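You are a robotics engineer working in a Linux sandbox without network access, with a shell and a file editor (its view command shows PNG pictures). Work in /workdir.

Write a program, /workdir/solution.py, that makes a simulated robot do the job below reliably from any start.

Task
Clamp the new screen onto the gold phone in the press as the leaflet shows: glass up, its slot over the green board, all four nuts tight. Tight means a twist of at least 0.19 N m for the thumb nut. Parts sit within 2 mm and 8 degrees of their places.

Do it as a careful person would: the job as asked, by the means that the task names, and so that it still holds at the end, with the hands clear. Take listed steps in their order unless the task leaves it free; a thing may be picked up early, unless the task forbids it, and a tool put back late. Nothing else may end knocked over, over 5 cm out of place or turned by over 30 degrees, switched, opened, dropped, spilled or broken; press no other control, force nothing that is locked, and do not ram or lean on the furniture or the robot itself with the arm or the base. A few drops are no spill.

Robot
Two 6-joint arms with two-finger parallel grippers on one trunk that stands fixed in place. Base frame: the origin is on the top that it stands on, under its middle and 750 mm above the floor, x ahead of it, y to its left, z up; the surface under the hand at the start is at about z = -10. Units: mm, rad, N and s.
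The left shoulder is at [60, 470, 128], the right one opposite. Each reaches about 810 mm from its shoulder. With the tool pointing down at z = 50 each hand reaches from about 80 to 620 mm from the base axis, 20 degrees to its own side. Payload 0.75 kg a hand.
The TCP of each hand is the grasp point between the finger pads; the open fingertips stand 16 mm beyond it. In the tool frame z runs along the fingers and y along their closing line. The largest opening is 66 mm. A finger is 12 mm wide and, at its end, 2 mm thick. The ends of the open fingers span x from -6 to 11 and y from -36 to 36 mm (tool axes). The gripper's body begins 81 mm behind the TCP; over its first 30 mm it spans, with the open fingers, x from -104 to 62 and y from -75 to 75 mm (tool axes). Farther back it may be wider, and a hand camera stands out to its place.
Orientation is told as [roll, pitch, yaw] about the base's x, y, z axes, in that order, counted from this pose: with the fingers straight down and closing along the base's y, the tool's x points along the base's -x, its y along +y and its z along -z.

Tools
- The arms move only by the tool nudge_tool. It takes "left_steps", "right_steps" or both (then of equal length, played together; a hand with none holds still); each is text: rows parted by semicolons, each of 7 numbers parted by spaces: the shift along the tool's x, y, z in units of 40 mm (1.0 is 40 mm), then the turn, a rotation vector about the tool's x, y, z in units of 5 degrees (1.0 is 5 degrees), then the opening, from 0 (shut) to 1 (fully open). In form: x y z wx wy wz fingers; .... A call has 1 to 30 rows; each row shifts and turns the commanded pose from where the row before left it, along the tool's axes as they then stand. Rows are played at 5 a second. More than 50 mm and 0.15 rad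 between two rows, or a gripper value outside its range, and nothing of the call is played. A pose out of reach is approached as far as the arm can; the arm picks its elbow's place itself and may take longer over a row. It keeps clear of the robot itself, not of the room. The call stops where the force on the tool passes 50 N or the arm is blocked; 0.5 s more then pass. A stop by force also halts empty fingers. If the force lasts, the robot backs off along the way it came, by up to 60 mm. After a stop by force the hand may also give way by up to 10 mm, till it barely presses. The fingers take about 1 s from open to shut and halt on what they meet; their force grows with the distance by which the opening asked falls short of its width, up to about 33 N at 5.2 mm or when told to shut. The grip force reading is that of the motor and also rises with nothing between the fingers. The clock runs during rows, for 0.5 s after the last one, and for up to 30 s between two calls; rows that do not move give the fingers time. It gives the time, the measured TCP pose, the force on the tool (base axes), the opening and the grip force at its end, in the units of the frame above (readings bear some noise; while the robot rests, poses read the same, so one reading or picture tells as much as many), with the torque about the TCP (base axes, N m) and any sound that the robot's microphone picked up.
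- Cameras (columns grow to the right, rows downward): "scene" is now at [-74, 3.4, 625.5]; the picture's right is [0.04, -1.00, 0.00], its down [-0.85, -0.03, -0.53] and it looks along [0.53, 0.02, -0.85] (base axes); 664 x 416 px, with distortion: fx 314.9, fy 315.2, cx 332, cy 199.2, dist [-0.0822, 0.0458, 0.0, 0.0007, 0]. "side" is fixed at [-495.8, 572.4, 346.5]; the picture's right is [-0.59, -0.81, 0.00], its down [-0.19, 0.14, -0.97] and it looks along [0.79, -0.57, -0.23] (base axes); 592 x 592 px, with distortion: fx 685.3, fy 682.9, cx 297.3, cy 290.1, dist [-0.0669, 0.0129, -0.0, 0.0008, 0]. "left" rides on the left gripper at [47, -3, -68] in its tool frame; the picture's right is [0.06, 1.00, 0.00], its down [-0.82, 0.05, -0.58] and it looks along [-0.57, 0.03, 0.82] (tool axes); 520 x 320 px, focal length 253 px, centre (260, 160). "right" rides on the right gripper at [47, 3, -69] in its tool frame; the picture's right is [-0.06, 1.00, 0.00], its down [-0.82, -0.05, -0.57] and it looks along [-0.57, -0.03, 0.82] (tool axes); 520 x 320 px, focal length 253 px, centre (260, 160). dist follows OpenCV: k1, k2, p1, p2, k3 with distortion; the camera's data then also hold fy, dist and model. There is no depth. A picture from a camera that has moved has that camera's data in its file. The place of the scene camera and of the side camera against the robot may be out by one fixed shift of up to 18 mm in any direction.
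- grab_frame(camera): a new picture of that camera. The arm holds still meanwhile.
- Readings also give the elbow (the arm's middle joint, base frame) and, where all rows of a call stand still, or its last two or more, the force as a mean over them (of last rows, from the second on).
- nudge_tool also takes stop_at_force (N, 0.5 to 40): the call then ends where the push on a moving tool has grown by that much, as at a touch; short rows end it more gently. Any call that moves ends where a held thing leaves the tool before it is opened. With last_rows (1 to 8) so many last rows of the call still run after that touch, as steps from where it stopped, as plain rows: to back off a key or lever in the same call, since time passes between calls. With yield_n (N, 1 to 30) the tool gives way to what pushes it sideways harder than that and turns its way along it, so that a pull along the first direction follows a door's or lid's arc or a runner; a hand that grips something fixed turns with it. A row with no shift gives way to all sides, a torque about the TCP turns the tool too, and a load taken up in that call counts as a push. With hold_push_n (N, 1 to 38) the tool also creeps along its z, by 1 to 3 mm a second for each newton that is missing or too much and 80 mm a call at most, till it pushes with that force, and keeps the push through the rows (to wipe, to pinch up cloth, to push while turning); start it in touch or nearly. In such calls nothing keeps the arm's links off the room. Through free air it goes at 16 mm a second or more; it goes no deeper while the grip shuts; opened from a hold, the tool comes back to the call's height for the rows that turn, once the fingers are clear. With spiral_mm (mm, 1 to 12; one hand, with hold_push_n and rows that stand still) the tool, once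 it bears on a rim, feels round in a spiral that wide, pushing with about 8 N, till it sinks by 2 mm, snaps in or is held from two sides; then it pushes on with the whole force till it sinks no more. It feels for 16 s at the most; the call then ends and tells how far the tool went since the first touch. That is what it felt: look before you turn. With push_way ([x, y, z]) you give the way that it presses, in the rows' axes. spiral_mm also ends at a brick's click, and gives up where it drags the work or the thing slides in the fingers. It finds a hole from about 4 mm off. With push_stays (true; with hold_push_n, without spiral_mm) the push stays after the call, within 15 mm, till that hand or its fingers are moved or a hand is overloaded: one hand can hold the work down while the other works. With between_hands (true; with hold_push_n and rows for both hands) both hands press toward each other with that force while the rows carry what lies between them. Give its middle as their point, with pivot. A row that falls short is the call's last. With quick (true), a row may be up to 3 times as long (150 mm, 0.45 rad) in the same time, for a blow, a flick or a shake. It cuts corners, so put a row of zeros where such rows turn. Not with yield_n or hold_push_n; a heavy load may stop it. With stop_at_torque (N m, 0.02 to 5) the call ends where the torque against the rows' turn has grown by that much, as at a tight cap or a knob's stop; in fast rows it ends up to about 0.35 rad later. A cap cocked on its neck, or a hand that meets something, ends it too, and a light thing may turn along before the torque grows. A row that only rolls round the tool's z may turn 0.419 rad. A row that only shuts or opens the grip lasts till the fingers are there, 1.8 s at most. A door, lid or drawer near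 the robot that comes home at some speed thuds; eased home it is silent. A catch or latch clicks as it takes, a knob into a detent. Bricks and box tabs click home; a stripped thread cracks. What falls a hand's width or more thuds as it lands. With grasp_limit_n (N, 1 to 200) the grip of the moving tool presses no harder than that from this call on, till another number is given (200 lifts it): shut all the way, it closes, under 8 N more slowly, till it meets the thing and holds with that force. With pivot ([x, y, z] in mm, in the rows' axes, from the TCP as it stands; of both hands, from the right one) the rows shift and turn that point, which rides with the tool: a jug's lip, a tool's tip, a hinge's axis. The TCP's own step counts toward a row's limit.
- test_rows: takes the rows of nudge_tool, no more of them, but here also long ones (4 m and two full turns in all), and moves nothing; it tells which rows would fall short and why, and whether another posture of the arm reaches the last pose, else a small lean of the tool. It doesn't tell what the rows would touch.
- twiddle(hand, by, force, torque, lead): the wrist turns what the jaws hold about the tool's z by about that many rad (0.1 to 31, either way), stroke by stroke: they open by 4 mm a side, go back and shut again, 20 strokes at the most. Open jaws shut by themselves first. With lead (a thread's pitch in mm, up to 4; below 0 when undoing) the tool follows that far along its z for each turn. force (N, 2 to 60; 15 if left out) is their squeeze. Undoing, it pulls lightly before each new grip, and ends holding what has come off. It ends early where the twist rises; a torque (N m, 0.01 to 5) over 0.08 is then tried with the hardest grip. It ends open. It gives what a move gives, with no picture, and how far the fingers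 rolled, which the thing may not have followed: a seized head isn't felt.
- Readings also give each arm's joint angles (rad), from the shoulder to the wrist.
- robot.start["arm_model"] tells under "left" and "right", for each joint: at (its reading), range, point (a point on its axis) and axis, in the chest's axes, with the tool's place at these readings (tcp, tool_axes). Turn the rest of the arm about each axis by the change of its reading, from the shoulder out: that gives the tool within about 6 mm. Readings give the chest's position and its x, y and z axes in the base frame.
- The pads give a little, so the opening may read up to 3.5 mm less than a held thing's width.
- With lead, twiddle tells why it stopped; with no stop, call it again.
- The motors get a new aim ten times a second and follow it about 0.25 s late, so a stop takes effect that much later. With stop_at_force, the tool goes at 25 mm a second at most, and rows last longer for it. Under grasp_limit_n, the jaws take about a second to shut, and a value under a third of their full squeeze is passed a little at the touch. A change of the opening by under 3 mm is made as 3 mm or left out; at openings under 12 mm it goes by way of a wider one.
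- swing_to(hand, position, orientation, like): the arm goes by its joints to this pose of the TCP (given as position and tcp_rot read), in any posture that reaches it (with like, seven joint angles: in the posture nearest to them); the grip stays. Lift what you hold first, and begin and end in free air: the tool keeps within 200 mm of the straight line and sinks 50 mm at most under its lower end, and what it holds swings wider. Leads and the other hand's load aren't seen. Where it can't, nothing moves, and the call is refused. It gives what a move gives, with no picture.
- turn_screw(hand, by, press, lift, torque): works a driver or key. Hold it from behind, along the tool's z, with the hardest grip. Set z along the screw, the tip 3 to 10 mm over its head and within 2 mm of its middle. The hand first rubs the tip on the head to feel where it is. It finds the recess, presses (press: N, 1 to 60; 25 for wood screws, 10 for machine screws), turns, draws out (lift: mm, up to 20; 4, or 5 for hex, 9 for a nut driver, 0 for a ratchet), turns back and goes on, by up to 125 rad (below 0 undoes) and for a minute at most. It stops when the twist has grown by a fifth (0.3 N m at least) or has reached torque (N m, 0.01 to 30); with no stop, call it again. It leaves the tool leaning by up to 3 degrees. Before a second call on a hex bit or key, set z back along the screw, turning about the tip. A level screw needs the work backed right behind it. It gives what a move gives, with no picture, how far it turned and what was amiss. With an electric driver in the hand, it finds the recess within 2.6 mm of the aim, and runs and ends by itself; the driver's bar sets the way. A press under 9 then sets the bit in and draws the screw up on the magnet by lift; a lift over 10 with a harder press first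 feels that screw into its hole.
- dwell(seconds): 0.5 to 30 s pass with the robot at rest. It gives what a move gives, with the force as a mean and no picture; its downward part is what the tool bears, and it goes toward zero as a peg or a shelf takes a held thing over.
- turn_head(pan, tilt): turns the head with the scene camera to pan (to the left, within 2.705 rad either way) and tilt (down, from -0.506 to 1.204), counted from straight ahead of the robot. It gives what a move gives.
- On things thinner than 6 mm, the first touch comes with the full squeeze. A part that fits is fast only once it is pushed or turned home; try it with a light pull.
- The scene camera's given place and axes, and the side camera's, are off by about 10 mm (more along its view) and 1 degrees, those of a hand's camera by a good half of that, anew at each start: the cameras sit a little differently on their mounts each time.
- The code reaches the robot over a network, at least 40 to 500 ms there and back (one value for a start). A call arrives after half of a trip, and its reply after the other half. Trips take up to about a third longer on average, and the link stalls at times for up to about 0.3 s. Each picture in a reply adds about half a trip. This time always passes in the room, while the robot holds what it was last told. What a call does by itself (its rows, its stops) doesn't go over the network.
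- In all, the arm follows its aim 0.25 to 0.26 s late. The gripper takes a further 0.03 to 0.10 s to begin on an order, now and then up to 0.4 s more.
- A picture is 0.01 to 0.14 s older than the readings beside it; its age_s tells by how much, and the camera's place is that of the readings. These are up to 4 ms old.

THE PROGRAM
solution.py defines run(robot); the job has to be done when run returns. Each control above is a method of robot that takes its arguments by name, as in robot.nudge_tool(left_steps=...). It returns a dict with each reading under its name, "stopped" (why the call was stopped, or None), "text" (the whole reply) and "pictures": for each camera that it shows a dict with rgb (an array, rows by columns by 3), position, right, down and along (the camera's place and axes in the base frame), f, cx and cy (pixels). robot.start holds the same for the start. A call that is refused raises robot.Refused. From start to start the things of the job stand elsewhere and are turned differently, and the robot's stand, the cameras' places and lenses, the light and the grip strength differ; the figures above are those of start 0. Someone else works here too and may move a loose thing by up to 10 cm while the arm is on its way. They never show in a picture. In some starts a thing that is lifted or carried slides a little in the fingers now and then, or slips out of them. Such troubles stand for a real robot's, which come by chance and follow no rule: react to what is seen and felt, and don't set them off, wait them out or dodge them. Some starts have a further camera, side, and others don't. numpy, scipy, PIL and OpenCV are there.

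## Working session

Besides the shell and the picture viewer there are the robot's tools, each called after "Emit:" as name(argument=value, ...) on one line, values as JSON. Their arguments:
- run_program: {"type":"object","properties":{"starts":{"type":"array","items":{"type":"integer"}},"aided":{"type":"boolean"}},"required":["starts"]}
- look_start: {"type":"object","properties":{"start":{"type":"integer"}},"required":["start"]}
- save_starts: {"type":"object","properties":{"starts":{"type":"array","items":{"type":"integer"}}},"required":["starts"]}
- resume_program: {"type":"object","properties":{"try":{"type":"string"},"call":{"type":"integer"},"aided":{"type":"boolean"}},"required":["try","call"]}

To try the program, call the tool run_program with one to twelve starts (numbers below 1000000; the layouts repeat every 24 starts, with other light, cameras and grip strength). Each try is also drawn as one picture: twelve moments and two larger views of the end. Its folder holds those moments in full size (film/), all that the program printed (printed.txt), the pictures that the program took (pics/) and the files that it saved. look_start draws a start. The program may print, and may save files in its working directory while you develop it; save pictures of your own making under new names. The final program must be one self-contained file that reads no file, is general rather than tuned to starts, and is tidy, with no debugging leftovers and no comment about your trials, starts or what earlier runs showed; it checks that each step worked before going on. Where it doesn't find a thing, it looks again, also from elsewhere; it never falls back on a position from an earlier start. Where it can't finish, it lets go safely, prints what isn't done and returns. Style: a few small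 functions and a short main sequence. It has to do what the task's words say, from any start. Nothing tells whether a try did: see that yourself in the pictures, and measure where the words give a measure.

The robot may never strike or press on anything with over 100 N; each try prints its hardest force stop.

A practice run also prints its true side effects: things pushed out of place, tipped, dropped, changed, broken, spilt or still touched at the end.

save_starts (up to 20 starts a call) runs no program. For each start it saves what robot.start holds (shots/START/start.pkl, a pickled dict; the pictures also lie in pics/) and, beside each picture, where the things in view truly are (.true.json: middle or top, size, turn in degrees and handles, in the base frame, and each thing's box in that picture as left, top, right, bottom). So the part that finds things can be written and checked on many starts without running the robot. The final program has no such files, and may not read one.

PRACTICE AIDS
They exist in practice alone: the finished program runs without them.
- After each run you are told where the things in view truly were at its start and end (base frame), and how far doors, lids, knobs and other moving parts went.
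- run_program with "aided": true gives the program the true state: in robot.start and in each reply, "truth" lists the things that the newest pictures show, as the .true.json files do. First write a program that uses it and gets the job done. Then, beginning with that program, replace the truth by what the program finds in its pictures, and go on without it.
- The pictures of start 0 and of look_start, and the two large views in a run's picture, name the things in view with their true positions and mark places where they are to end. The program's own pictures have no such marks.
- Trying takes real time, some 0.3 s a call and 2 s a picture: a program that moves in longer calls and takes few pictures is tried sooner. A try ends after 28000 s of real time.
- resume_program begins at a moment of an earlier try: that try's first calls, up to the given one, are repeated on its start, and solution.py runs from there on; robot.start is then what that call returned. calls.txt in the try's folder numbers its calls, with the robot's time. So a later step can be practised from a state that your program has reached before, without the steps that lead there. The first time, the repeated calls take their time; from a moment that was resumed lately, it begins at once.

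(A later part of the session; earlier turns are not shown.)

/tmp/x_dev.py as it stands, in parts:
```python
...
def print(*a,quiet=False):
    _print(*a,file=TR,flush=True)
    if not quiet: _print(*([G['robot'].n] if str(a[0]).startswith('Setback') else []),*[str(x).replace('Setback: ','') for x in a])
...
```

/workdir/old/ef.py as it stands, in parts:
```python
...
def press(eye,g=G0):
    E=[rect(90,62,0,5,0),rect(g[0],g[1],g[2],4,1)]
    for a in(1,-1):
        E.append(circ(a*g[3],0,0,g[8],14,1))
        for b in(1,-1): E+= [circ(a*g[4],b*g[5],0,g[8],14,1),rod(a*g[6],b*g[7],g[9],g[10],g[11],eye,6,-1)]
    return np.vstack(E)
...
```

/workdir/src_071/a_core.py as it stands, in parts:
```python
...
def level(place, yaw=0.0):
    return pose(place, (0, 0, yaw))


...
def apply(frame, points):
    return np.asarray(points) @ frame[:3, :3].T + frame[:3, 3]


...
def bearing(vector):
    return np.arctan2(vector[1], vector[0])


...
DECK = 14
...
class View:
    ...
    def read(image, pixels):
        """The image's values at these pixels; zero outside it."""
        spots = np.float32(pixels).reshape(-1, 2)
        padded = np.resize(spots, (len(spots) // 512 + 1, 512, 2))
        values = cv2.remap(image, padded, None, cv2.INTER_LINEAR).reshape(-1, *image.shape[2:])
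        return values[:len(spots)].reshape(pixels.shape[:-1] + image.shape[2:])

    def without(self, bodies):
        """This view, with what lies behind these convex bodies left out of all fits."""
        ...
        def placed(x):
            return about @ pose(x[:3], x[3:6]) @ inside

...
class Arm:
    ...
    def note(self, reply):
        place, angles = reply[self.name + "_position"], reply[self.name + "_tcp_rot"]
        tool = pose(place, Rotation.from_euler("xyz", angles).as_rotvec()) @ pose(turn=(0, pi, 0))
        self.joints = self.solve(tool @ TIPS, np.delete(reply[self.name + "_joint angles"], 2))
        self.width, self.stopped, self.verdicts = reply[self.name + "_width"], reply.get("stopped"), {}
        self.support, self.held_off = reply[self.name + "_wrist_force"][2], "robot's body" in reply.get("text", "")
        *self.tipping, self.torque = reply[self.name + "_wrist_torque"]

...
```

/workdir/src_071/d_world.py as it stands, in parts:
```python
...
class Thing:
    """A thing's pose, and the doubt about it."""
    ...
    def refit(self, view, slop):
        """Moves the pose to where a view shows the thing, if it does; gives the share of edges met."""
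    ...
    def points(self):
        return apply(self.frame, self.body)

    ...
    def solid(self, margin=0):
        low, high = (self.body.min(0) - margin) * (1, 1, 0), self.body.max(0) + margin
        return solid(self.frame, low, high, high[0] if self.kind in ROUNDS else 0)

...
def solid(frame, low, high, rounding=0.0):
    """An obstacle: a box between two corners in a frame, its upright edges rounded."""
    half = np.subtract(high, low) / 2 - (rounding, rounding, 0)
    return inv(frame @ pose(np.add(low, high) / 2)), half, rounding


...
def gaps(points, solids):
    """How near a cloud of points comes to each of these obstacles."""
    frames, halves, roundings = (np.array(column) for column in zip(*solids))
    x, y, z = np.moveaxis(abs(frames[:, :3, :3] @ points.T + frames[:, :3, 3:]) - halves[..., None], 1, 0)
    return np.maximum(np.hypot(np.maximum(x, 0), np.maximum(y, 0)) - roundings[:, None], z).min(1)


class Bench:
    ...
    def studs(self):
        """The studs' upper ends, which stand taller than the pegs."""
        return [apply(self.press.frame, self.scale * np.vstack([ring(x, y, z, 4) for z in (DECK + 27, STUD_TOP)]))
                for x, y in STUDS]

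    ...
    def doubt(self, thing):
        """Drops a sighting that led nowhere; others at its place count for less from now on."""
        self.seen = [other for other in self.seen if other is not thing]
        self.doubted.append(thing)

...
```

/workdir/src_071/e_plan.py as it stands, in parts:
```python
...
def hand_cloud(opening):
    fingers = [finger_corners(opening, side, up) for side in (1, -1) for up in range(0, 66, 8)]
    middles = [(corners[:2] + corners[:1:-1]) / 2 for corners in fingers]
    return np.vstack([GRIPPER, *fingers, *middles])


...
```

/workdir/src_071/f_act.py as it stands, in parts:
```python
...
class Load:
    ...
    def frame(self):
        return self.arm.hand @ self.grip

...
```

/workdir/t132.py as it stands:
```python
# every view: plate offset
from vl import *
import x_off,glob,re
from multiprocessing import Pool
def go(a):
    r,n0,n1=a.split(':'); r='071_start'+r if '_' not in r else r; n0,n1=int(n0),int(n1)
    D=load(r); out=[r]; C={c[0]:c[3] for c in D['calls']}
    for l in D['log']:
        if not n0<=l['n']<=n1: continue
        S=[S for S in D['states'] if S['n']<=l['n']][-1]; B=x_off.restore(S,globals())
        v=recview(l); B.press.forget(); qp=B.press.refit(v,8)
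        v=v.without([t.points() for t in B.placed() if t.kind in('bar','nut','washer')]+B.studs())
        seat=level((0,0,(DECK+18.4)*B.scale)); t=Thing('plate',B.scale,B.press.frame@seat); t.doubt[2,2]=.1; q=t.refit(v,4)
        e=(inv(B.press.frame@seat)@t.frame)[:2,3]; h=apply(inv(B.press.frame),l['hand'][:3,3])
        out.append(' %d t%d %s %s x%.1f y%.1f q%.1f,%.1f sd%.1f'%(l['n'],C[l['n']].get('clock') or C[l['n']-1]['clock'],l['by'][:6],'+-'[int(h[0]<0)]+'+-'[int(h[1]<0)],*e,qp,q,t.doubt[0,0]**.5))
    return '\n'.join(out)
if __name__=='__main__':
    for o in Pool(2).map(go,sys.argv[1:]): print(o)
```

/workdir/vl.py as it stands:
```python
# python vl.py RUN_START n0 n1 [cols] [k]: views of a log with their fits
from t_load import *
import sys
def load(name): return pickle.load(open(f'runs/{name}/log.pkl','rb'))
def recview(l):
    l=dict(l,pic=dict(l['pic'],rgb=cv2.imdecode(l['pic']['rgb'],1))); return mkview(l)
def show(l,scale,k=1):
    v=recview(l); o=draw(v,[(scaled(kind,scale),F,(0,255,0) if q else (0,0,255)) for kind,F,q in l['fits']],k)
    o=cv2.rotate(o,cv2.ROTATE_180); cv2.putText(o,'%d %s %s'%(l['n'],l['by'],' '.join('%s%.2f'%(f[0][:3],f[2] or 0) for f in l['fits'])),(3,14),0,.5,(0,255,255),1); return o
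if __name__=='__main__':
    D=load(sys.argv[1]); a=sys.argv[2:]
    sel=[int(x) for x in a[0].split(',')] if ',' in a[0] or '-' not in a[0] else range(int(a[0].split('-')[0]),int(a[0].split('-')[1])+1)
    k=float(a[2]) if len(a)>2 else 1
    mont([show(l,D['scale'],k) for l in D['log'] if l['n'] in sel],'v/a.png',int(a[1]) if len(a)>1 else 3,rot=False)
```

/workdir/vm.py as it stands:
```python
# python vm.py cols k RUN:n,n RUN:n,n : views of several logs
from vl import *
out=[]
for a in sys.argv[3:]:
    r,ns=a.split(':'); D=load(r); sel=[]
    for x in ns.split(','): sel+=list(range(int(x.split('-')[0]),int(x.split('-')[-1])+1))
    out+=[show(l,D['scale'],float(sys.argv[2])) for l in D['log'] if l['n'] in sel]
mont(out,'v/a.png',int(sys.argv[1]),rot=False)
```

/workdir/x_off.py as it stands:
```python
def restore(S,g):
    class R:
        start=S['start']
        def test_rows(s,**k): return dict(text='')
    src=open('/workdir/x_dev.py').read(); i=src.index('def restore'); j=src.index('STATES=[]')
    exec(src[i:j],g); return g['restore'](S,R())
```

```bash
cd /workdir && cat > t133.py <<'E'
# nut heights over their stops vs plate offset (relative to the final value in the same view)
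from vl import *
import x_off,glob,re
from multiprocessing import Pool
K=['++','+-','-+','--']
def go(r):
    D=load(r); T=open(f'runs/{r}/trace.txt').read(); C={c[0]:c[3] for c in D['calls']}; rows=[]; prev=None
    stop={}
    for x,y,a in re.findall(r'TIGHT True \[\s*(\S+)\s+(\S+)\s*\] (\S+)',T): stop.setdefault('+-'[float(x)<0]+'+-'[float(y)<0],47-.2*float(a))
    if len(stop)<4: return ''
    for S in D['states']:
        if len(S['rest']['fitted'])<20: continue
        B=x_off.restore(S,globals()); l=[l for l in D['log'] if l['n']<=S['n']][-1]
        v=recview(l).without([t.points() for t in B.placed() if t.kind in('bar','nut','washer')]+B.studs())
        seat=level((0,0,(DECK+18.4)*B.scale)); t=Thing('plate',B.scale,B.press.frame@seat); t.doubt[2,2]=.1; q=t.refit(v,4)
        e=(inv(B.press.frame@seat)@t.frame)[:2,3]; nz={('+-'[int(s[0,3]<0)]+'+-'[int(s[1,3]<0)]):s[2,3]/B.scale-DECK for k,s in B.fitted if k=='nut'}
        clock=C[S['n']].get('clock') or C[S['n']-1]['clock']
        if prev: rows.append((max(nz,key=lambda k:prev[0][k]-nz[k]),clock-prev[1],e,[nz[k]-stop[k] for k in K]))
        prev=nz,clock
    fin={k:e for k,_,e,_ in rows}; out=[r+' final %s stops %s'%(np.mean(list(fin.values()),0).round(1),[round(stop[k],1) for k in K])]
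    for k,dt,e,h in rows:
        ed=[.8*min(h[i:i+2])+.2*max(h[i:i+2]) for i in(0,2)]
        if min(ed)<1.15 and max(ed)>.35: out.append('  %s dt%3d +(%.1f %.1f) -(%.1f %.1f) edge %.2f %.2f  dx%5.1f dy%5.1f'%(k,dt,*h,*ed,*(e-fin[k])))
    return '\n'.join(out)
if __name__=='__main__':
    for o in Pool(2).map(go,[r[5:] for p in sys.argv[1:] for r in sorted(glob.glob('runs/%s*'%p))]):
        if o: print(o)
E
python t133.py 061 071
```

```text
061_start121 final [-0.7 -0.2] stops [45.6, 45.7, 45.6, 45.8]
  -+ dt 38 +(1.4 1.3) -(0.9 1.2) edge 1.32 0.96  dx  0.2 dy  0.3
  ++ dt 65 +(0.9 1.3) -(0.9 1.2) edge 0.96 0.96  dx  0.1 dy  0.2
  +- dt 61 +(0.9 0.8) -(0.9 1.2) edge 0.80 0.96  dx  0.3 dy  0.6
  -- dt 50 +(0.9 0.8) -(0.9 0.2) edge 0.80 0.34  dx  0.3 dy  0.2
  +- dt 35 +(0.9 0.2) -(0.9 0.2) edge 0.37 0.34  dx  0.5 dy  0.4
061_start122 final [0.3 0. ] stops [45.5, 45.6, 45.4, 45.5]
  -- dt 37 +(1.5 1.4) -(1.6 1.0) edge 1.44 1.14  dx -0.0 dy  0.7
  +- dt 37 +(1.5 0.9) -(1.6 1.0) edge 1.03 1.14  dx  0.1 dy  0.3
  ++ dt 78 +(0.9 0.9) -(1.6 1.0) edge 0.92 1.14  dx -0.2 dy  0.1
  -+ dt 54 +(0.9 0.9) -(0.6 1.0) edge 0.92 0.69  dx -0.4 dy -0.3
  ++ dt 36 +(0.4 0.9) -(0.6 1.0) edge 0.51 0.69  dx -0.2 dy  0.0
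  +- dt 82 +(0.4 0.4) -(0.6 1.0) edge 0.39 0.69  dx -0.0 dy  0.1
  -- dt 64 +(0.4 0.4) -(0.6 -0.0) edge 0.39 0.12  dx  0.2 dy  0.4
061_start123 final [-1.9  1. ] stops [45.3, 45.3, 45.0, 44.7]
  -+ dt 76 +(1.2 1.2) -(1.0 1.8) edge 1.16 1.15  dx -0.0 dy -0.2
  ++ dt 29 +(0.6 1.2) -(1.0 1.8) edge 0.74 1.15  dx -0.2 dy -0.3
  +- dt 76 +(0.6 0.5) -(1.0 1.8) edge 0.57 1.15  dx  0.1 dy  0.8
  -- dt 85 +(0.6 0.5) -(1.0 0.6) edge 0.57 0.72  dx -0.2 dy  0.7
  +- dt 70 +(0.6 0.1) -(1.0 0.6) edge 0.21 0.72  dx  0.4 dy  0.7
  ++ dt 69 +(0.1 0.1) -(1.0 0.6) edge 0.10 0.72  dx  0.1 dy  0.3
061_start127 final [ 0.5 -0.1] stops [45.6, 45.7, 45.6, 46.0]
  -- dt 93 +(1.4 1.3) -(1.4 1.0) edge 1.36 1.10  dx  0.7 dy -0.1
  -- dt 34 +(1.4 1.3) -(1.4 0.5) edge 1.36 0.68  dx  0.7 dy  0.1
  +- dt 36 +(1.4 0.8) -(1.4 0.5) edge 0.94 0.68  dx  0.7 dy  0.1
  ++ dt 68 +(0.9 0.8) -(1.4 0.5) edge 0.84 0.68  dx  0.5 dy -0.2
  -+ dt 62 +(0.9 0.8) -(0.4 0.5) edge 0.84 0.43  dx -0.0 dy -0.3
  ++ dt 34 +(0.4 0.8) -(0.4 0.5) edge 0.49 0.43  dx -0.0 dy -0.2
  +- dt 68 +(0.4 0.4) -(0.4 0.5) edge 0.40 0.43  dx -0.0 dy -0.1
  -- dt 38 +(0.4 0.4) -(0.4 -0.0) edge 0.40 0.08  dx -0.1 dy -0.3
061_start128 final [-0.3 -0.9] stops [45.0, 44.5, 44.9, 45.0]
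  -- dt 50 +(1.5 2.0) -(1.5 0.9) edge 1.58 1.05  dx -1.0 dy  0.0
  -+ dt 37 +(1.5 2.0) -(1.0 0.9) edge 1.58 0.94  dx -0.6 dy -1.0
  ++ dt 70 +(0.9 2.0) -(1.0 0.9) edge 1.15 0.94  dx  1.7 dy -0.1
  +- dt 43 +(0.9 1.0) -(1.0 0.9) edge 0.95 0.94  dx -0.4 dy -0.2
  ++ dt 39 +(0.4 1.0) -(1.0 0.9) edge 0.54 0.94  dx  1.5 dy  0.4
  -+ dt 71 +(0.4 1.0) -(0.5 0.9) edge 0.54 0.62  dx -0.3 dy -0.4
  -- dt 57 +(0.4 1.0) -(0.5 -0.0) edge 0.54 0.10  dx  0.0 dy  0.0
  -+ dt 55 +(0.4 1.0) -(-0.0 -0.0) edge 0.54 -0.01  dx  0.1 dy  0.1
061_start134 final [-0.7 -0.3] stops [45.8, 45.8, 45.5, 45.7]
  -+ dt 33 +(1.2 1.2) -(1.0 1.3) edge 1.22 1.06  dx  0.4 dy -0.3
  ++ dt 36 +(0.7 1.2) -(1.0 1.3) edge 0.80 1.06  dx -1.4 dy -0.9
  +- dt 72 +(0.7 0.7) -(1.0 1.3) edge 0.69 1.06  dx  0.4 dy  0.5
  -- dt 57 +(0.7 0.7) -(1.0 0.4) edge 0.69 0.50  dx  0.6 dy  0.3
  +- dt 51 +(0.7 0.0) -(1.0 0.4) edge 0.14 0.50  dx  0.4 dy  0.2
  ++ dt 72 +(0.2 0.0) -(1.0 0.4) edge 0.05 0.50  dx -1.6 dy -0.4
061_start136 final [1.7 0.8] stops [45.9, 45.6, 44.5, 45.8]
  -- dt 45 +(1.1 1.4) -(2.5 0.7) edge 1.19 1.03  dx -0.2 dy -0.4
  -+ dt 43 +(1.1 1.4) -(1.9 0.7) edge 1.19 0.92  dx -0.1 dy -0.9
  ++ dt 94 +(0.4 1.4) -(1.9 0.7) edge 0.62 0.92  dx -0.0 dy -1.1
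  +- dt 58 +(0.4 0.4) -(1.9 0.7) edge 0.37 0.92  dx  0.1 dy -0.5
  ++ dt 43 +(0.1 0.4) -(1.9 0.7) edge 0.19 0.92  dx  0.2 dy -0.4
  -+ dt 83 +(0.1 0.4) -(1.4 0.7) edge 0.19 0.81  dx  0.1 dy -0.2
061_start140 final [-1.   0.3] stops [43.3, 43.6, 43.1, 43.5]
  -- dt 85 +(1.3 1.3) -(1.7 0.8) edge 1.28 0.98  dx  0.3 dy  0.0
  +- dt 72 +(1.3 0.8) -(1.7 0.8) edge 0.86 0.98  dx  0.3 dy  0.5
  ++ dt 47 +(0.6 0.8) -(1.7 0.8) edge 0.61 0.98  dx  0.2 dy -0.4
  -+ dt 69 +(0.6 0.8) -(0.4 0.8) edge 0.61 0.46  dx -0.0 dy -0.3
  +- dt 37 +(0.6 0.2) -(0.4 0.8) edge 0.28 0.46  dx -0.1 dy -0.1
061_start143 final [-0.6  0.1] stops [46.2, 46.1, 46.3, 46.3]
  -- dt 96 +(0.8 6.9) -(0.7 0.7) edge 2.04 0.67  dx  0.5 dy  0.1
  +- dt110 +(0.8 0.9) -(0.7 0.7) edge 0.84 0.67  dx  0.8 dy -0.0
  +- dt 40 +(0.8 0.4) -(0.7 0.7) edge 0.49 0.67  dx  1.1 dy  0.2
  -- dt 34 +(0.8 0.4) -(0.7 0.2) edge 0.49 0.26  dx  0.5 dy  0.1
  -+ dt 35 +(0.8 0.4) -(0.2 0.2) edge 0.49 0.16  dx  0.6 dy -0.4
071_start148 final [0.4 0.4] stops [46.0, 46.2, 46.0, 46.1]
  ++ dt138 +(1.0 0.8) -(7.0 0.9) edge 0.83 2.10  dx -1.1 dy -1.3
  -+ dt 97 +(1.0 0.8) -(1.0 0.9) edge 0.83 0.90  dx -0.9 dy -1.3
  -+ dt 48 +(1.0 0.8) -(0.4 0.9) edge 0.83 0.46  dx -0.9 dy  0.1
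  ++ dt 53 +(0.4 0.8) -(0.4 0.9) edge 0.47 0.46  dx  0.5 dy  0.7
  +- dt 78 +(0.4 0.3) -(0.4 0.9) edge 0.29 0.46  dx -0.4 dy  0.7
071_start150 final [-1.1  0.1] stops [45.6, 45.8, 45.8, 45.9]
  -+ dt 92 +(7.4 1.2) -(1.2 1.1) edge 2.46 1.12  dx  2.6 dy -0.2
  ++ dt129 +(1.4 1.2) -(1.2 1.1) edge 1.26 1.12  dx  2.7 dy -0.1
  ++ dt 33 +(0.9 1.2) -(1.2 1.1) edge 0.95 1.12  dx  2.7 dy -0.4
  -+ dt 32 +(0.9 1.2) -(0.7 1.1) edge 0.95 0.75  dx  1.9 dy -0.2
  -- dt 65 +(0.9 1.2) -(0.7 0.6) edge 0.95 0.58  dx -0.0 dy  0.4
  +- dt 46 +(0.9 0.2) -(0.7 0.6) edge 0.33 0.58  dx  0.2 dy  0.4
071_start153 final [0.3 2. ] stops [45.9, 46.1, 45.9, 45.9]
  ++ dt123 +(1.1 0.9) -(7.1 1.1) edge 0.94 2.26  dx -1.0 dy -0.9
  -+ dt 85 +(1.1 0.9) -(1.1 1.1) edge 0.94 1.06  dx -0.9 dy -1.0
  -+ dt 29 +(1.1 0.9) -(0.5 1.1) edge 0.94 0.62  dx -1.2 dy -0.9
  ++ dt 30 +(0.6 0.9) -(0.5 1.1) edge 0.64 0.62  dx -0.5 dy -0.7
  +- dt 69 +(0.6 0.3) -(0.5 1.1) edge 0.39 0.62  dx -0.4 dy -0.3
  -- dt 52 +(0.6 0.3) -(0.5 0.0) edge 0.39 0.14  dx -0.2 dy  0.0
071_start154 final [-0.2 -1.2] stops [45.6, 45.8, 45.7, 45.9]
  -- dt 39 +(1.4 1.2) -(1.3 0.6) edge 1.27 0.72  dx -0.1 dy  0.7
  +- dt 39 +(1.4 0.7) -(1.3 0.6) edge 0.83 0.72  dx -0.3 dy  0.5
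  ++ dt 60 +(1.0 0.7) -(1.3 0.6) edge 0.74 0.72  dx -0.1 dy -0.3
  -+ dt 60 +(1.0 0.7) -(0.4 0.6) edge 0.74 0.42  dx -0.3 dy -0.2
  ++ dt 47 +(0.3 0.7) -(0.4 0.6) edge 0.38 0.42  dx -0.2 dy -0.4
  +- dt 37 +(0.3 0.2) -(0.4 0.6) edge 0.21 0.42  dx -2.2 dy  0.4
071_start157 final [0.8 0.2] stops [43.1, 43.4, 43.4, 43.1]
  -+ dt 34 +(1.7 1.5) -(1.0 1.3) edge 1.51 1.02  dx -0.2 dy -0.6
  ++ dt 71 +(1.1 1.5) -(1.0 1.3) edge 1.13 1.02  dx  0.1 dy -0.2
  +- dt 38 +(1.1 0.4) -(1.0 1.3) edge 0.55 1.02  dx -0.1 dy  0.5
  ++ dt 43 +(0.5 0.4) -(1.0 1.3) edge 0.44 1.02  dx -0.1 dy  0.6
  -+ dt 62 +(0.5 0.4) -(0.4 1.3) edge 0.44 0.58  dx -0.1 dy  0.4
  -- dt 49 +(0.5 0.4) -(0.4 0.2) edge 0.44 0.28  dx  0.2 dy  0.2
  -+ dt 53 +(0.5 0.4) -(-0.0 0.2) edge 0.44 0.05  dx  0.1 dy  0.2
071_start159 final [-1.   0.1] stops [43.7, 43.8, 43.6, 43.6]
  -+ dt 49 +(1.3 1.2) -(1.0 1.5) edge 1.18 1.14  dx  0.2 dy -1.1
  ++ dt 33 +(0.7 1.2) -(1.0 1.5) edge 0.81 1.14  dx  0.2 dy -1.1
  +- dt 61 +(0.7 0.7) -(1.0 1.5) edge 0.71 1.14  dx  0.1 dy -0.2
  -- dt 43 +(0.7 0.7) -(1.0 0.5) edge 0.71 0.61  dx  0.3 dy -0.2
  +- dt 35 +(0.7 0.2) -(1.0 0.5) edge 0.29 0.61  dx  0.6 dy  0.3
  ++ dt 69 +(0.2 0.2) -(1.0 0.5) edge 0.19 0.61  dx  0.3 dy  0.0
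071_start161 final [-0.7 -0.1] stops [46.1, 46.0, 45.9, 45.9]
  +- dt158 +(0.9 1.0) -(1.1 7.1) edge 0.91 2.32  dx -0.2 dy -0.2
  -- dt123 +(0.9 1.0) -(1.1 1.1) edge 0.91 1.10  dx -0.1 dy -0.2
  -- dt 47 +(0.9 1.0) -(1.1 0.5) edge 0.91 0.64  dx  0.2 dy -0.1
  +- dt 46 +(0.9 0.5) -(1.1 0.5) edge 0.56 0.64  dx  0.1 dy -0.3
  ++ dt 82 +(0.3 0.5) -(1.1 0.5) edge 0.35 0.64  dx  0.5 dy -0.3
  -+ dt 61 +(0.3 0.5) -(0.1 0.5) edge 0.35 0.18  dx -0.2 dy -0.2
071_start162 final [-2.6 -0.4] stops [45.8, 45.5, 45.7, 45.7]
  -+ dt 44 +(1.2 1.5) -(0.7 1.3) edge 1.26 0.83  dx  1.2 dy -1.1
  -- dt 29 +(1.2 1.5) -(0.7 0.9) edge 1.26 0.74  dx  0.3 dy  0.5
  +- dt 66 +(1.2 0.9) -(0.7 0.9) edge 1.00 0.74  dx  0.3 dy  0.2
  ++ dt 46 +(0.3 0.9) -(0.7 0.9) edge 0.40 0.74  dx -0.5 dy -0.0
  +- dt 35 +(0.3 0.4) -(0.7 0.9) edge 0.29 0.74  dx -0.1 dy  0.5
071_start163 final [1.8 0.2] stops [44.4, 44.4, 44.0, 44.3]
  ++ dt 68 +(1.0 1.6) -(1.4 1.3) edge 1.08 1.28  dx -0.9 dy  0.0
  +- dt 52 +(1.0 0.6) -(1.4 1.3) edge 0.68 1.28  dx -0.5 dy -0.2
  ++ dt 36 +(0.5 0.6) -(1.4 1.3) edge 0.50 1.28  dx -0.1 dy  0.0
  -+ dt 70 +(0.5 0.6) -(0.8 1.3) edge 0.50 0.89  dx -0.1 dy  0.0
  -- dt 49 +(0.5 0.6) -(0.8 0.3) edge 0.50 0.36  dx  0.1 dy  0.0
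  -+ dt 37 +(0.5 0.6) -(0.3 0.3) edge 0.50 0.27  dx -0.2 dy -0.3
071_start165 final [-0.8  0.3] stops [45.4, 45.5, 45.4, 45.5]
  -+ dt 36 +(1.6 1.5) -(1.0 1.5) edge 1.56 1.14  dx  0.4 dy -0.3
  -- dt 38 +(1.6 1.5) -(1.0 1.0) edge 1.56 1.02  dx  0.4 dy -0.2
  +- dt 74 +(1.6 1.0) -(1.0 1.0) edge 1.12 1.02  dx -0.9 dy  0.4
  ++ dt 51 +(0.6 1.0) -(1.0 1.0) edge 0.69 1.02  dx  0.3 dy -0.2
  +- dt 38 +(0.6 0.4) -(1.0 1.0) edge 0.47 1.02  dx -0.7 dy  0.9
  -- dt 76 +(0.6 0.4) -(1.0 0.5) edge 0.47 0.58  dx  0.3 dy  0.4
  -+ dt 50 +(0.6 0.4) -(0.0 0.5) edge 0.47 0.12  dx  0.0 dy  0.3
  -- dt 42 +(0.6 0.4) -(0.0 -0.0) edge 0.47 0.01  dx  0.1 dy -0.1
071_start166 final [2.2 0.4] stops [44.4, 44.4, 44.3, 44.4]
  -- dt 43 +(1.3 1.5) -(1.1 0.9) edge 1.38 0.93  dx -2.6 dy  0.7
  +- dt 85 +(1.3 0.6) -(1.1 0.9) edge 0.73 0.93  dx -1.6 dy  0.0
  ++ dt 46 +(0.5 0.6) -(1.1 0.9) edge 0.52 0.93  dx  0.3 dy -0.9
  -+ dt 69 +(0.5 0.6) -(0.4 0.9) edge 0.52 0.46  dx -0.2 dy -0.9
  -- dt 43 +(0.5 0.6) -(0.4 0.1) edge 0.52 0.13  dx  0.0 dy -0.0
```

```bash
cd /workdir && cat > t134.py <<'E'
# holder's place in the press frame and its gaps
from vl import *
import x_off,glob,re
from multiprocessing import Pool
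def go(a):
    r,n0,n1=a.split(':'); r='071_start'+r if '_' not in r else r; n0,n1=int(n0),int(n1)
    D=load(r); out=[r]; C={c[0]:c[3] for c in D['calls']}
    for S in D['states']:
        if not n0<=S['n']<=n1 or S['holder'] is None: continue
        B=x_off.restore(S,globals()); h=B.holder; c=next(C[n] for n in range(S['n'],0,-1) if h.name+'_position' in C[n]); h.note(c)
        H=inv(B.press.frame)@h.hand; P=apply(h.hand,hand_cloud(0))
        g={k:gaps(P,[t.solid() for t in B.placed() if t.kind==k]).min() for k in('plate','phone','bar','peg')}
        out.append(' %d %s at %s dir %s F %s '%(S['n'],h.name,H[:3,3].round(),H[:3,2].round(1),(B.press.frame[:3,:3].T@c[h.name+'_wrist_force']).round())+' '.join('%s %.0f'%x for x in g.items())+' yaw %.1f'%np.degrees(bearing(B.press.frame[:,0])))
    return '\n'.join(out)
if __name__=='__main__':
    for o in Pool(2).map(go,sys.argv[1:]): print(o)
E
python t134.py 162:1030:1200 150:1085:1240 166:1375:1630 163:1575:1770 061_start123:900:1400; python t132.py 061_start123:1000:1300 | grep -v regrip
```

```text
071_start162
 1035 left at [ 75. -50.  15.] dir [ 0.7 -0.2  0.7] F [ 0.  4. 22.] plate 20 phone 19 bar 31 peg 19 yaw 84.2
 1073 left at [ 75. -49.  15.] dir [ 0.7 -0.2  0.7] F [-0.  4. 22.] plate 20 phone 19 bar 31 peg 19 yaw 84.3
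 1096 left at [ 75. -49.  16.] dir [ 0.7 -0.2  0.7] F [ 1.  5. 23.] plate 20 phone 19 bar 31 peg 19 yaw 84.2
 1130 right at [-72. -49.  14.] dir [-0.7 -0.1  0.7] F [-5.  4. 23.] plate 20 phone 19 bar 27 peg 16 yaw 84.5
 1164 right at [-71. -50.  14.] dir [-0.7 -0.1  0.7] F [-5.  6. 24.] plate 20 phone 20 bar 27 peg 16 yaw 84.6
 1193 right at [-72. -50.  14.] dir [-0.7 -0.   0.7] F [-4.  4. 24.] plate 20 phone 19 bar 27 peg 16 yaw 85.0
071_start150
 1091 right at [-74. -48.  14.] dir [-0.3 -0.3  0.9] F [-3. -9. 24.] plate 18 phone 18 bar 26 peg 17 yaw 6.0
 1117 right at [-74. -48.  14.] dir [-0.3 -0.3  0.9] F [-3. -9. 24.] plate 18 phone 18 bar 27 peg 17 yaw 7.0
 1143 right at [-74. -47.  15.] dir [-0.3 -0.3  0.9] F [-2. -8. 25.] plate 17 phone 17 bar 26 peg 16 yaw 6.7
 1176 left at [81. 40. 14.] dir [0.6 0.5 0.6] F [-4.  3. 22.] plate 23 phone 22 bar 41 peg 27 yaw 6.9
 1210 left at [80. 40. 13.] dir [0.6 0.5 0.6] F [-5.  3. 23.] plate 23 phone 22 bar 41 peg 27 yaw 6.8
 1236 left at [81. 40. 14.] dir [0.6 0.5 0.6] F [-3.  5. 23.] plate 23 phone 22 bar 41 peg 27 yaw 6.8
071_start166
 1378 left at [ 81. -55.  17.] dir [0.8 0.  0.6] F [ 2.  4. 25.] plate 21 phone 20 bar 37 peg 21 yaw 89.3
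 1415 left at [ 81. -55.  17.] dir [0.8 0.  0.6] F [ 2.  4. 24.] plate 21 phone 20 bar 37 peg 21 yaw 89.3
 1466 right at [-83. -55.  16.] dir [-0.8  0.   0.6] F [-2.  4. 25.] plate 22 phone 21 bar 39 peg 23 yaw 89.9
 1504 right at [-83. -56.  16.] dir [-0.8  0.   0.6] F [-1.  4. 25.] plate 23 phone 22 bar 39 peg 23 yaw 89.8
 1545 left at [ 81. -55.  17.] dir [0.8 0.  0.6] F [ 2.  3. 24.] plate 21 phone 20 bar 37 peg 21 yaw 89.9
 1578 left at [ 81. -55.  17.] dir [0.8 0.  0.6] F [ 1.  4. 24.] plate 21 phone 20 bar 37 peg 21 yaw 89.9
 1624 right at [-82. -56.  16.] dir [-0.8  0.   0.6] F [-3.  4. 24.] plate 22 phone 21 bar 37 peg 22 yaw 89.9
071_start163
 1575 left at [ 71. -57.  17.] dir [ 0.6 -0.5  0.6] F [ 2.  3. 22.] plate 31 phone 31 bar 27 peg 25 yaw 86.9
 1610 right at [-68. -51.  15.] dir [-0.5 -0.6  0.6] F [-2.  4. 22.] plate 24 phone 23 bar 23 peg 17 yaw 85.8
 1648 right at [-72. -51.  15.] dir [-0.6 -0.5  0.6] F [-2.  3. 22.] plate 26 phone 25 bar 28 peg 21 yaw 88.6
 1674 right at [-74. -54.  15.] dir [-0.5 -0.6  0.6] F [-2.  4. 22.] plate 29 phone 28 bar 29 peg 24 yaw 87.3
 1710 left at [ 70. -56.  16.] dir [ 0.6 -0.5  0.6] F [ 1.  4. 22.] plate 30 phone 29 bar 26 peg 23 yaw 87.7
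 1742 left at [ 71. -56.  15.] dir [ 0.6 -0.5  0.6] F [ 3.  5. 22.] plate 30 phone 30 bar 27 peg 24 yaw 86.8
 1768 left at [ 72. -58.  15.] dir [ 0.6 -0.5  0.6] F [ 2.  4. 23.] plate 32 phone 31 bar 28 peg 26 yaw 87.4
061_start123
061_start123
 1002 t1151 look +- x-0.0 y0.0 q0.9,0.0 sd4.0
 1015 t1160 look +- x0.0 y-0.0 q0.7,0.0 sd4.0
 1018 t1164 look ++ x0.0 y0.0 q0.8,0.0 sd4.0
 1025 t1169 look +- x0.0 y0.0 q0.8,0.0 sd4.0
 1028 t1173 look +- x0.0 y0.0 q1.0,0.0 sd4.0
 1033 t1177 look +- x-0.0 y0.0 q0.8,0.0 sd4.0
 1036 t1180 look ++ x-5.7 y-1.2 q0.8,0.8 sd0.5
 1041 t1185 look +- x-0.0 y0.0 q0.8,0.0 sd4.0
 1044 t1188 look +- x0.0 y-0.0 q0.9,0.0 sd4.0
 1049 t1200 set_do +- x-0.0 y0.0 q0.0,0.0 sd4.0
 1058 t1212 set_do +- x-0.0 y0.0 q0.0,0.0 sd4.0
 1062 t1220 find_p -+ x0.2 y3.5 q0.9,1.0 sd0.2
 1064 t1229 pick +- x0.0 y0.0 q0.8,0.0 sd4.0
 1068 t1237 pick +- x0.0 y-0.0 q1.0,0.0 sd4.0
 1072 t1240 pick +- x0.0 y0.0 q1.0,0.0 sd4.0
 1075 t1243 look +- x0.0 y0.0 q0.9,0.0 sd4.0
 1077 t1249 look +- x2.4 y1.2 q0.7,0.6 sd0.4
 1080 t1253 look +- x0.0 y0.0 q1.0,0.0 sd4.0
 1088 t1258 look ++ x-0.0 y0.0 q0.8,0.0 sd4.0
 1091 t1261 look ++ x-0.0 y0.0 q0.9,0.0 sd4.0
 1103 t1269 look +- x0.0 y-0.0 q0.8,0.0 sd4.0
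 1106 t1273 look ++ x0.0 y-0.0 q0.9,0.0 sd4.0
 1118 t1282 look ++ x0.0 y0.0 q0.8,0.0 sd4.0
 1121 t1286 look +- x0.0 y0.0 q0.9,0.0 sd4.0
 1134 t1295 look ++ x0.0 y0.0 q0.9,0.0 sd4.0
 1137 t1298 look ++ x-0.0 y0.0 q0.9,0.0 sd4.0
 1147 t1311 look +- x0.0 y0.0 q0.7,0.0 sd4.0
 1150 t1314 look ++ x-0.0 y0.0 q0.7,0.0 sd4.0
 1157 t1320 look +- x12.5 y3.7 q0.7,0.6 sd0.7
 1160 t1323 look +- x-0.0 y0.0 q0.7,0.0 sd4.0
 1165 t1337 set_do +- x0.0 y-0.0 q0.0,0.0 sd4.0
 1172 t1345 set_do +- x0.0 y-0.0 q0.0,0.0 sd4.0
 1176 t1353 find_p -+ x1.7 y4.0 q0.9,0.8 sd0.2
 1178 t1359 pick +- x0.0 y0.0 q0.0,0.0 sd4.0
 1182 t1368 pick +- x0.0 y0.0 q0.0,0.0 sd4.0
 1185 t1371 pick +- x0.0 y0.0 q0.0,0.0 sd4.0
 1188 t1374 look +- x0.0 y0.0 q0.0,0.0 sd4.0
 1190 t1381 look +- x0.0 y0.0 q0.8,0.0 sd4.0
 1193 t1384 look +- x0.0 y0.0 q0.9,0.0 sd4.0
 1198 t1389 look +- x0.0 y0.0 q0.9,0.0 sd4.0
 1204 t1396 confir +- x0.0 y0.0 q0.7,0.0 sd4.0
 1209 t1409 survey +- x0.0 y-0.0 q0.0,0.0 sd4.0
 1211 t1412 survey +- x0.0 y-0.0 q0.0,0.0 sd4.0
 1213 t1417 survey +- x0.0 y-0.0 q0.0,0.0 sd4.0
 1215 t1420 survey +- x0.0 y-0.0 q1.0,0.0 sd4.0
 1217 t1427 survey -- x0.0 y0.0 q1.0,0.0 sd4.0
 1219 t1434 survey -- x0.0 y0.0 q0.8,0.0 sd4.0
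 1221 t1440 survey -- x-2.6 y-4.3 q1.0,0.8 sd0.3
 1223 t1444 survey +- x-0.5 y-4.6 q1.0,1.0 sd0.2
 1225 t1448 survey +- x0.0 y-0.0 q0.0,0.0 sd4.0
 1229 t1456 survey ++ x0.0 y-0.0 q0.0,0.0 sd4.0
 1231 t1460 survey ++ x-1.4 y6.2 q1.0,0.6 sd0.3
 1233 t1465 survey -+ x0.0 y-0.0 q0.9,0.0 sd4.0
 1235 t1470 survey -+ x0.0 y0.0 q0.8,0.0 sd4.0
 1237 t1476 survey -+ x-4.2 y0.3 q0.9,0.8 sd0.4
 1239 t1480 survey ++ x0.1 y1.0 q1.0,1.0 sd0.2
 1241 t1484 survey ++ x0.0 y-0.0 q0.0,0.0 sd4.0
 1243 t1493 pick ++ x-0.0 y0.0 q0.8,0.0 sd4.0
 1247 t1502 pick ++ x0.0 y0.0 q0.9,0.0 sd4.0
 1249 t1503 pick ++ x0.0 y-0.0 q0.0,0.0 sd4.0
 1252 t1506 look ++ x0.0 y-0.0 q1.0,0.0 sd4.0
 1256 t1517 set_do +- x0.0 y-0.0 q0.0,0.0 sd4.0
 1263 t1528 set_do +- x0.0 y-0.0 q0.0,0.0 sd4.0
 1268 t1542 survey +- x0.0 y-0.0 q0.0,0.0 sd4.0
 1270 t1546 survey +- x0.0 y-0.0 q0.0,0.0 sd4.0
 1272 t1550 survey +- x0.0 y-0.0 q0.0,0.0 sd4.0
 1274 t1554 survey +- x0.0 y-0.0 q1.0,0.0 sd4.0
 1276 t1560 survey -- x0.0 y-0.0 q1.0,0.0 sd4.0
 1278 t1567 survey -- x0.0 y-0.0 q0.8,0.0 sd4.0
 1280 t1573 survey -- x-2.8 y-4.3 q1.0,0.8 sd0.3
 1282 t1577 survey +- x-0.3 y-4.6 q1.0,1.0 sd0.2
 1284 t1581 survey +- x0.0 y-0.0 q0.0,0.0 sd4.0
 1288 t1590 survey ++ x0.0 y-0.0 q0.0,0.0 sd4.0
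 1290 t1593 survey ++ x-0.0 y0.0 q1.0,0.0 sd4.0
 1292 t1598 survey -+ x0.0 y-0.0 q0.8,0.0 sd4.0
 1294 t1603 survey -+ x0.0 y-0.0 q0.8,0.0 sd4.0
 1296 t1609 survey -+ x-4.3 y0.5 q0.9,0.9 sd0.3
 1298 t1613 survey ++ x0.3 y0.9 q0.9,1.0 sd0.2
 1300 t1617 survey ++ x0.0 y-0.0 q0.0,0.0 sd4.0
```

```bash
cd /workdir
for s in 148 150 153 154 155 157 159 161 162 163 165 166; do echo -n "$s: "; grep -E "MISS|CONFIRM (screen|phone)" runs/071_start$s/trace.txt | sed -E 's/^ +[0-9]+ //; s/release_centred MISS/TOP/; s/centre MISS/c/; s/CONFIRM //; s/\[ */[/; s/ +[-0-9.inf]+ *\]/]/; s/ +/ /g; s/plate/pl/; s/screen/sc/; s/phone/ph/' | tr '\n' ' '; echo; done; grep -n "step 1[01]" runs/071_start150/trace.txt
```

```text
148: ph [-0.2 -0.2] sc [-0.6 0.5] c pad [-1.8 0.7] c pad [-1.4 -1.8] c pad [0.7 -3.8] c pad [-1.3 -2.8] c pad [-1.4 -2.6] c pad [-1.4 -2.8] TOP pad [1.1 -0.8] c pl [-0.2 -2.2] c pl [-0.7 -1.7] c pl [-0.7 -2.] c pl [0.3 -2.4] c pl [-0.6 -0.8] TOP pl [0.3 1.] 
150: ph [0.6 0.8] sc [0.5 -0.2] c pad [-0. -1.] c pad [-1.2 -0.1] TOP pad [0.9 1.] c pl [-0.3 0.1] TOP pl [0.8 0.6] 
153: ph [0.1 -0.6] sc [-0.4 -0.7] c pad [-0.2 -0.] TOP pad [-0.3 1.5] c pl [-0.2 -0.2] TOP pl [0.5 2.] c pl [0.8 -0.1] c pl [1.2 1.1] c pl [-0.2 -0.6] TOP pl [0.6 1.3] 
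154: ph [0.6 -0.8] sc [0.8 -0.8] c pad [-1.1 -3.7] c pad [-1.2 -3.1] c pad [0.8 -3.9] c pad [0.3 -4.7] c pad [-0.5 -3.5] c pad [-0.7 -5.9] TOP pad [-1. -1.4] c pad [-0.4 -1.9] c pad [-1.1 -3.8] c pad [-0.3 -4.9] c pad [0.4 -4.] c pad [-0.4 -4.7] c pad [1.3 -5.2] TOP pad [0.6 -1.2] c pl [-0.1 -0.2] TOP pl [0.5 2.6] c pl [-0.6 -1.1] TOP pl [-0.4 1.5] 
155: ph [-0.2 0.5] sc [0.3 0.2] c pad [0.7 -0.9] TOP pad [-0.4 0.] c pl [-0.4 2.1] c pl [-1.9 -3.8] c pl [0.7 0.8] c pl [-1.7 -2.7] c pl [-0.6 -1.6] TOP pl [0. -0.8] 
157: ph [-0.2 0.3] sc [0.6 -0.5] c pad [-0.2 -0.1] TOP pad [-0.2 1.4] c pl [0.4 0.6] c pl [-1.2 -3.8] c pl [-0.6 -2.] c pl [-0.7 -1.5] TOP pl [-0.4 -0.5] 
159: ph [-0.8 0.9] sc [-0.6 0.7] c pad [-2. 0.5] c pad [-1.1 -1.5] c pad [-1.8 -1.6] c pad [-0.9 -0.8] TOP pad [-0.2 -0.5] c pl [0.3 -0.5] c pl [-1.2 0.1] TOP pl [-0.5 0.7] 
161: ph [0. 0.1] sc [-0.1 -0.1] c pad [-0.1 -0.] TOP pad [-0.4 1.1] c pl [-0.5 0.1] c pl [-0.1 1.4] c pl [0.2 -3.6] c pl [-1.8 -3.] c pl [-0.9 -2.1] c pl [0.1 -1.3] TOP pl [0.7 0.] 
162: ph [0.1 0.3] sc [0.5 -0.6] c pad [-0.2 -1.5] TOP pad [-0.4 0.5] c pl [-0.6 -0.3] TOP pl [-0.2 1.5] c pl [-0.1 0.3] c pl [-0.3 -1.] TOP pl [-0.1 0.5] 
163: ph [0.9 -0.3] sc [0.5 0.] c pad [0.5 3.2] c pad [-0.5 -2.2] c pad [-0.2 -1.9] TOP pad [-0.9 0.4] c pl [-0.9 0.2] c pl [0.2 -1.2] TOP pl [0.5 2.] c pl [0.5 0.4] c pl [0.2 -1.3] TOP pl [2.5 1.7] c pl [2.1 0.5] c pl [0.5 -1.7] TOP pl [0.9 0.1] 
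165: ph [0.8 -0.8] sc [0.1 0.3] c pad [1.8 3.6] c pad [0.3 0.] TOP pad [-0.2 0.2] c pl [1.8 0.3] c pl [0.2 -0.5] TOP pl [0.7 1.] 
166: ph [-0. 0.8] sc [-0.9 -0.5] c pad [-0.2 -3.5] c pad [-0.7 0.2] c pad [0.2 -1.3] TOP pad [1.3 -0.3] c pl [-0.6 -1.9] c pl [-1.4 -1.3] c pl [-0.6 -0.9] TOP pl [-0.1 1.2] 
499:step 10 bar call 522 t 900
538:step 11 bar call 551 t 946
```

```bash
cd /workdir && n=$(grep "step 11" runs/071_start150/trace.txt | awk '{print $5}'); ./tt 071_start150 $((n-22)) $n | cut -c1-130; rm -f v/a.png; python vm.py 3 1 071_start150:$((n-22))-$n
```

```text
 529 move z14.1 [ 0.8 0.1 0.2 0.2 -0.1 -0.1] F [1.6 2.3 3.3]
 530 refit bar 0.93 [-0.4 0.1 -0.2 0.1 -0. 0.1] z-1.6
 531 lower z0.9 [-0.3 0. -0.5 0. 0. 0. ] F [1.8 2. 5. ]
 532 refit bar 0.93 [-0. 0.3 0. 0.2 -0. 0. ] z-1.6
 533 grip 16.0 33.2
 534 move z25.4 [-0.4 -0.9 -2.3 -0.4 0.2 -0. ] F [-0.9 -1.1 -6.9]
 535 load 0.91 [-2.6 0.3 -2.1] pitch -0.6
 536 move z112.1 [-0.5 -1.6 -1. -0.4 -0.7 0.4] F [ -4. -11.3 -2.8]
 537 load 0.83 0.83 0.83 [-2.6 0.3 -2.1] pitch -0.6
 537 refit press 1.00 [-0.1 -0. 0.3 0. -0. -0. ] z0.1
 538 move z88.5 [-0.5 1.4 1.3 0.2 0. 0. ] F [-0.8 2.8 3.2]
 539 move z74.5 [ 0.3 -0.7 -0.2 0.2 0. -0. ] F [-0.3 2.7 2.5]
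 540 load 0.80 0.83 0.83 [-2.7 0.3 -2.1] pitch -0.8
 540 refit press 1.00 [-0.1 -0. -0.2 0. 0. 0. ] z-0.1
 542 trim [-0.6 0.4] moved [-0. -0.1]
 543 lower z66.5 [ 0.2 0.9 0.4 0. -0. 0. ] F [1. 3.5 2.5]
 544 lower z54.2 [-0.1 0.9 1.1 0. 0. 0. ] F [1.2 2.2 3.4]
 545 lower z41.8 [ 0.1 1.7 0.6 0. 0.2 -0. ] F [-0.4 1.4 2.6]
 546 rest z40.9 [-0.1 -0.2 1. -0.1 -0. 0. ] F [-0.7 -2.2 3.7]
 547 grip 16.8 4.0
 548 grip 28.9 0.0
 549 move z86.0 [ 0.3 0.4 -0.2 0. 0.1 0.1] F [-0.7 -0.5 -5.1]
 550 grip 65.9 0.0
 551 refit press 0.97 [ 0.3 -0.1 0.2 -0.1 0.3 0.1] z0.1
 551 refit bar 0.83 [ 0.1 -0.1 -0.6 0. 0. -0.1] z40.0
 551 CONFIRM bar [ 0.1 -0.1 -0.6]
step 11 bar call 551 t 946
 551 bar [ 472. -297.] q0.94 right 0 [0. 0. 0.] cost 0.7 
```

View /workdir/v/a.png

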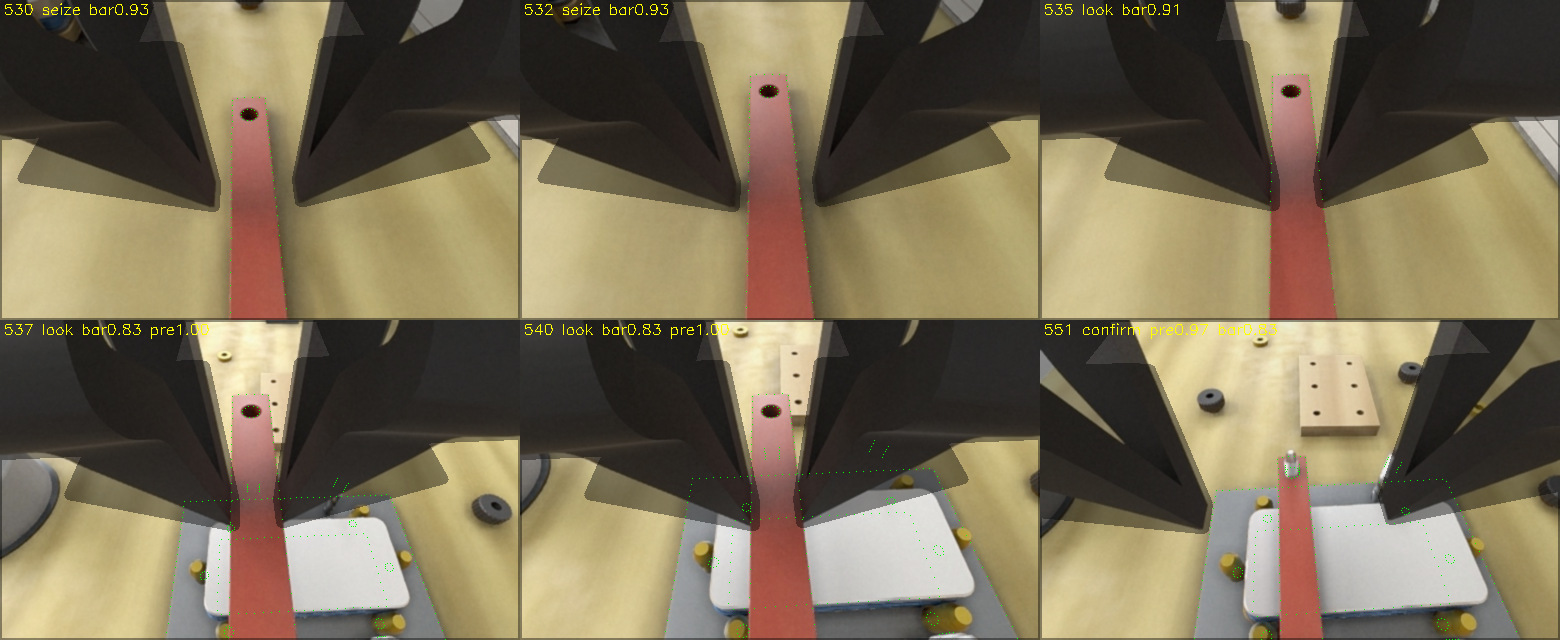

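```bash
cd /workdir && cat > t135.py <<'E'
import re,glob,pickle
for r in sorted(glob.glob('runs/071_start*')):
    T=open(r+'/trace.txt').read(); s=pickle.load(open(r+'/log.pkl','rb'))['scale']; o=[]
    for part,z in(('phone',16),('pad',26.4),('plate',32.4),('bar',42.4),('washer',52.8)):
        o.append(part[:2]+' '+' '.join('%.1f'%(float(re.findall(r'rest z(\S+)',T[:m.start()])[-1])-z*s) for m in re.finditer('CONFIRM '+part,T)))
    print(r[-3:],' | '.join(o))
E
python t135.py; cat t52.py | head -60
```

```text
148 ph 0.8 | pa -0.5 | pl 2.0 | ba 3.3 24.1 | wa -3.2 -1.7 -1.7 -2.8
150 ph 1.5 | pa 0.2 | pl 1.9 | ba 0.7 3.5 | wa -2.6 1.3 0.0 0.4
153 ph 1.2 | pa 1.2 | pl 1.9 | ba 5.0 6.2 | wa -1.9 -1.6 -3.2 0.9
154 ph 0.7 | pa 6.0 | pl 1.4 | ba 7.1 3.4 | wa -3.5 -2.0 -1.6 0.4
155 ph -0.3 | pa 1.2 | pl 3.8 | ba 3.2 3.1 | wa -3.1 -3.8 -2.4
157 ph 1.6 | pa -0.3 | pl 2.6 | ba -0.8 3.1 | wa -3.7 0.6 -0.8 -4.2
159 ph 2.9 | pa -0.3 | pl 2.1 | ba 1.2 5.1 | wa -2.7 -1.6 -1.1 -1.1
161 ph 1.0 | pa 2.6 | pl 0.8 | ba 3.4 1.9 | wa -3.2 -0.6 -3.0 -3.1
162 ph 0.4 | pa 1.7 | pl -0.4 | ba 4.7 6.9 | wa -3.6 -3.1 -1.8 -3.1
163 ph -0.3 | pa -0.5 | pl 0.3 | ba 3.8 2.0 | wa -2.5 -2.1 -2.5 -3.0
165 ph 1.9 | pa 2.1 | pl 3.7 | ba 1.3 3.0 | wa -0.5 -1.9 -2.9 -0.6
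166 ph 0.6 | pa -0.4 | pl 2.6 | ba 1.3 5.8 | wa -3.0 -1.2 -1.8 -1.5
# smoke test of the nut phase with a fake robot
from t26 import *
import t_load
g=Arm.forward.__globals__
def send(s,rows,aim,options):
    s.joints=aim.copy(); s.lead=np.zeros(6); s.width=max(s.opening,25); s.stopped=None; s.support=12*('hold_push_n' in options); N[0]+=1; s.torque=(np.random.choice([.1]*25+[.7]) if len(rows)<5 and s.opening==0 else 0)+.7*(N[0]>500 and s.opening==0)
    if 'hold_push_n' in options: s.joints=s.posture(at_height(s.hand,b.table+DECK))
N=[0]; Arm.send=send; Arm.snap=Arm.look=lambda s:None; Thing.refit=lambda *a:1; Bench.take_stock=lambda *a:print('stock')
for st in range(0,24,13):
    b=bench(st); b.seen=[]; b.fitted=[(p,sized(s,b.scale)) for p in SEATS for s in SEATS[p]]; b.active=b.arms[0]; b.robot.Refused=KeyError; N[0]=0
    g['Bench']=lambda r:b; t0=time.time(); run(b.robot); g['Bench']=Bench; print(st,N,time.time()-t0)
```

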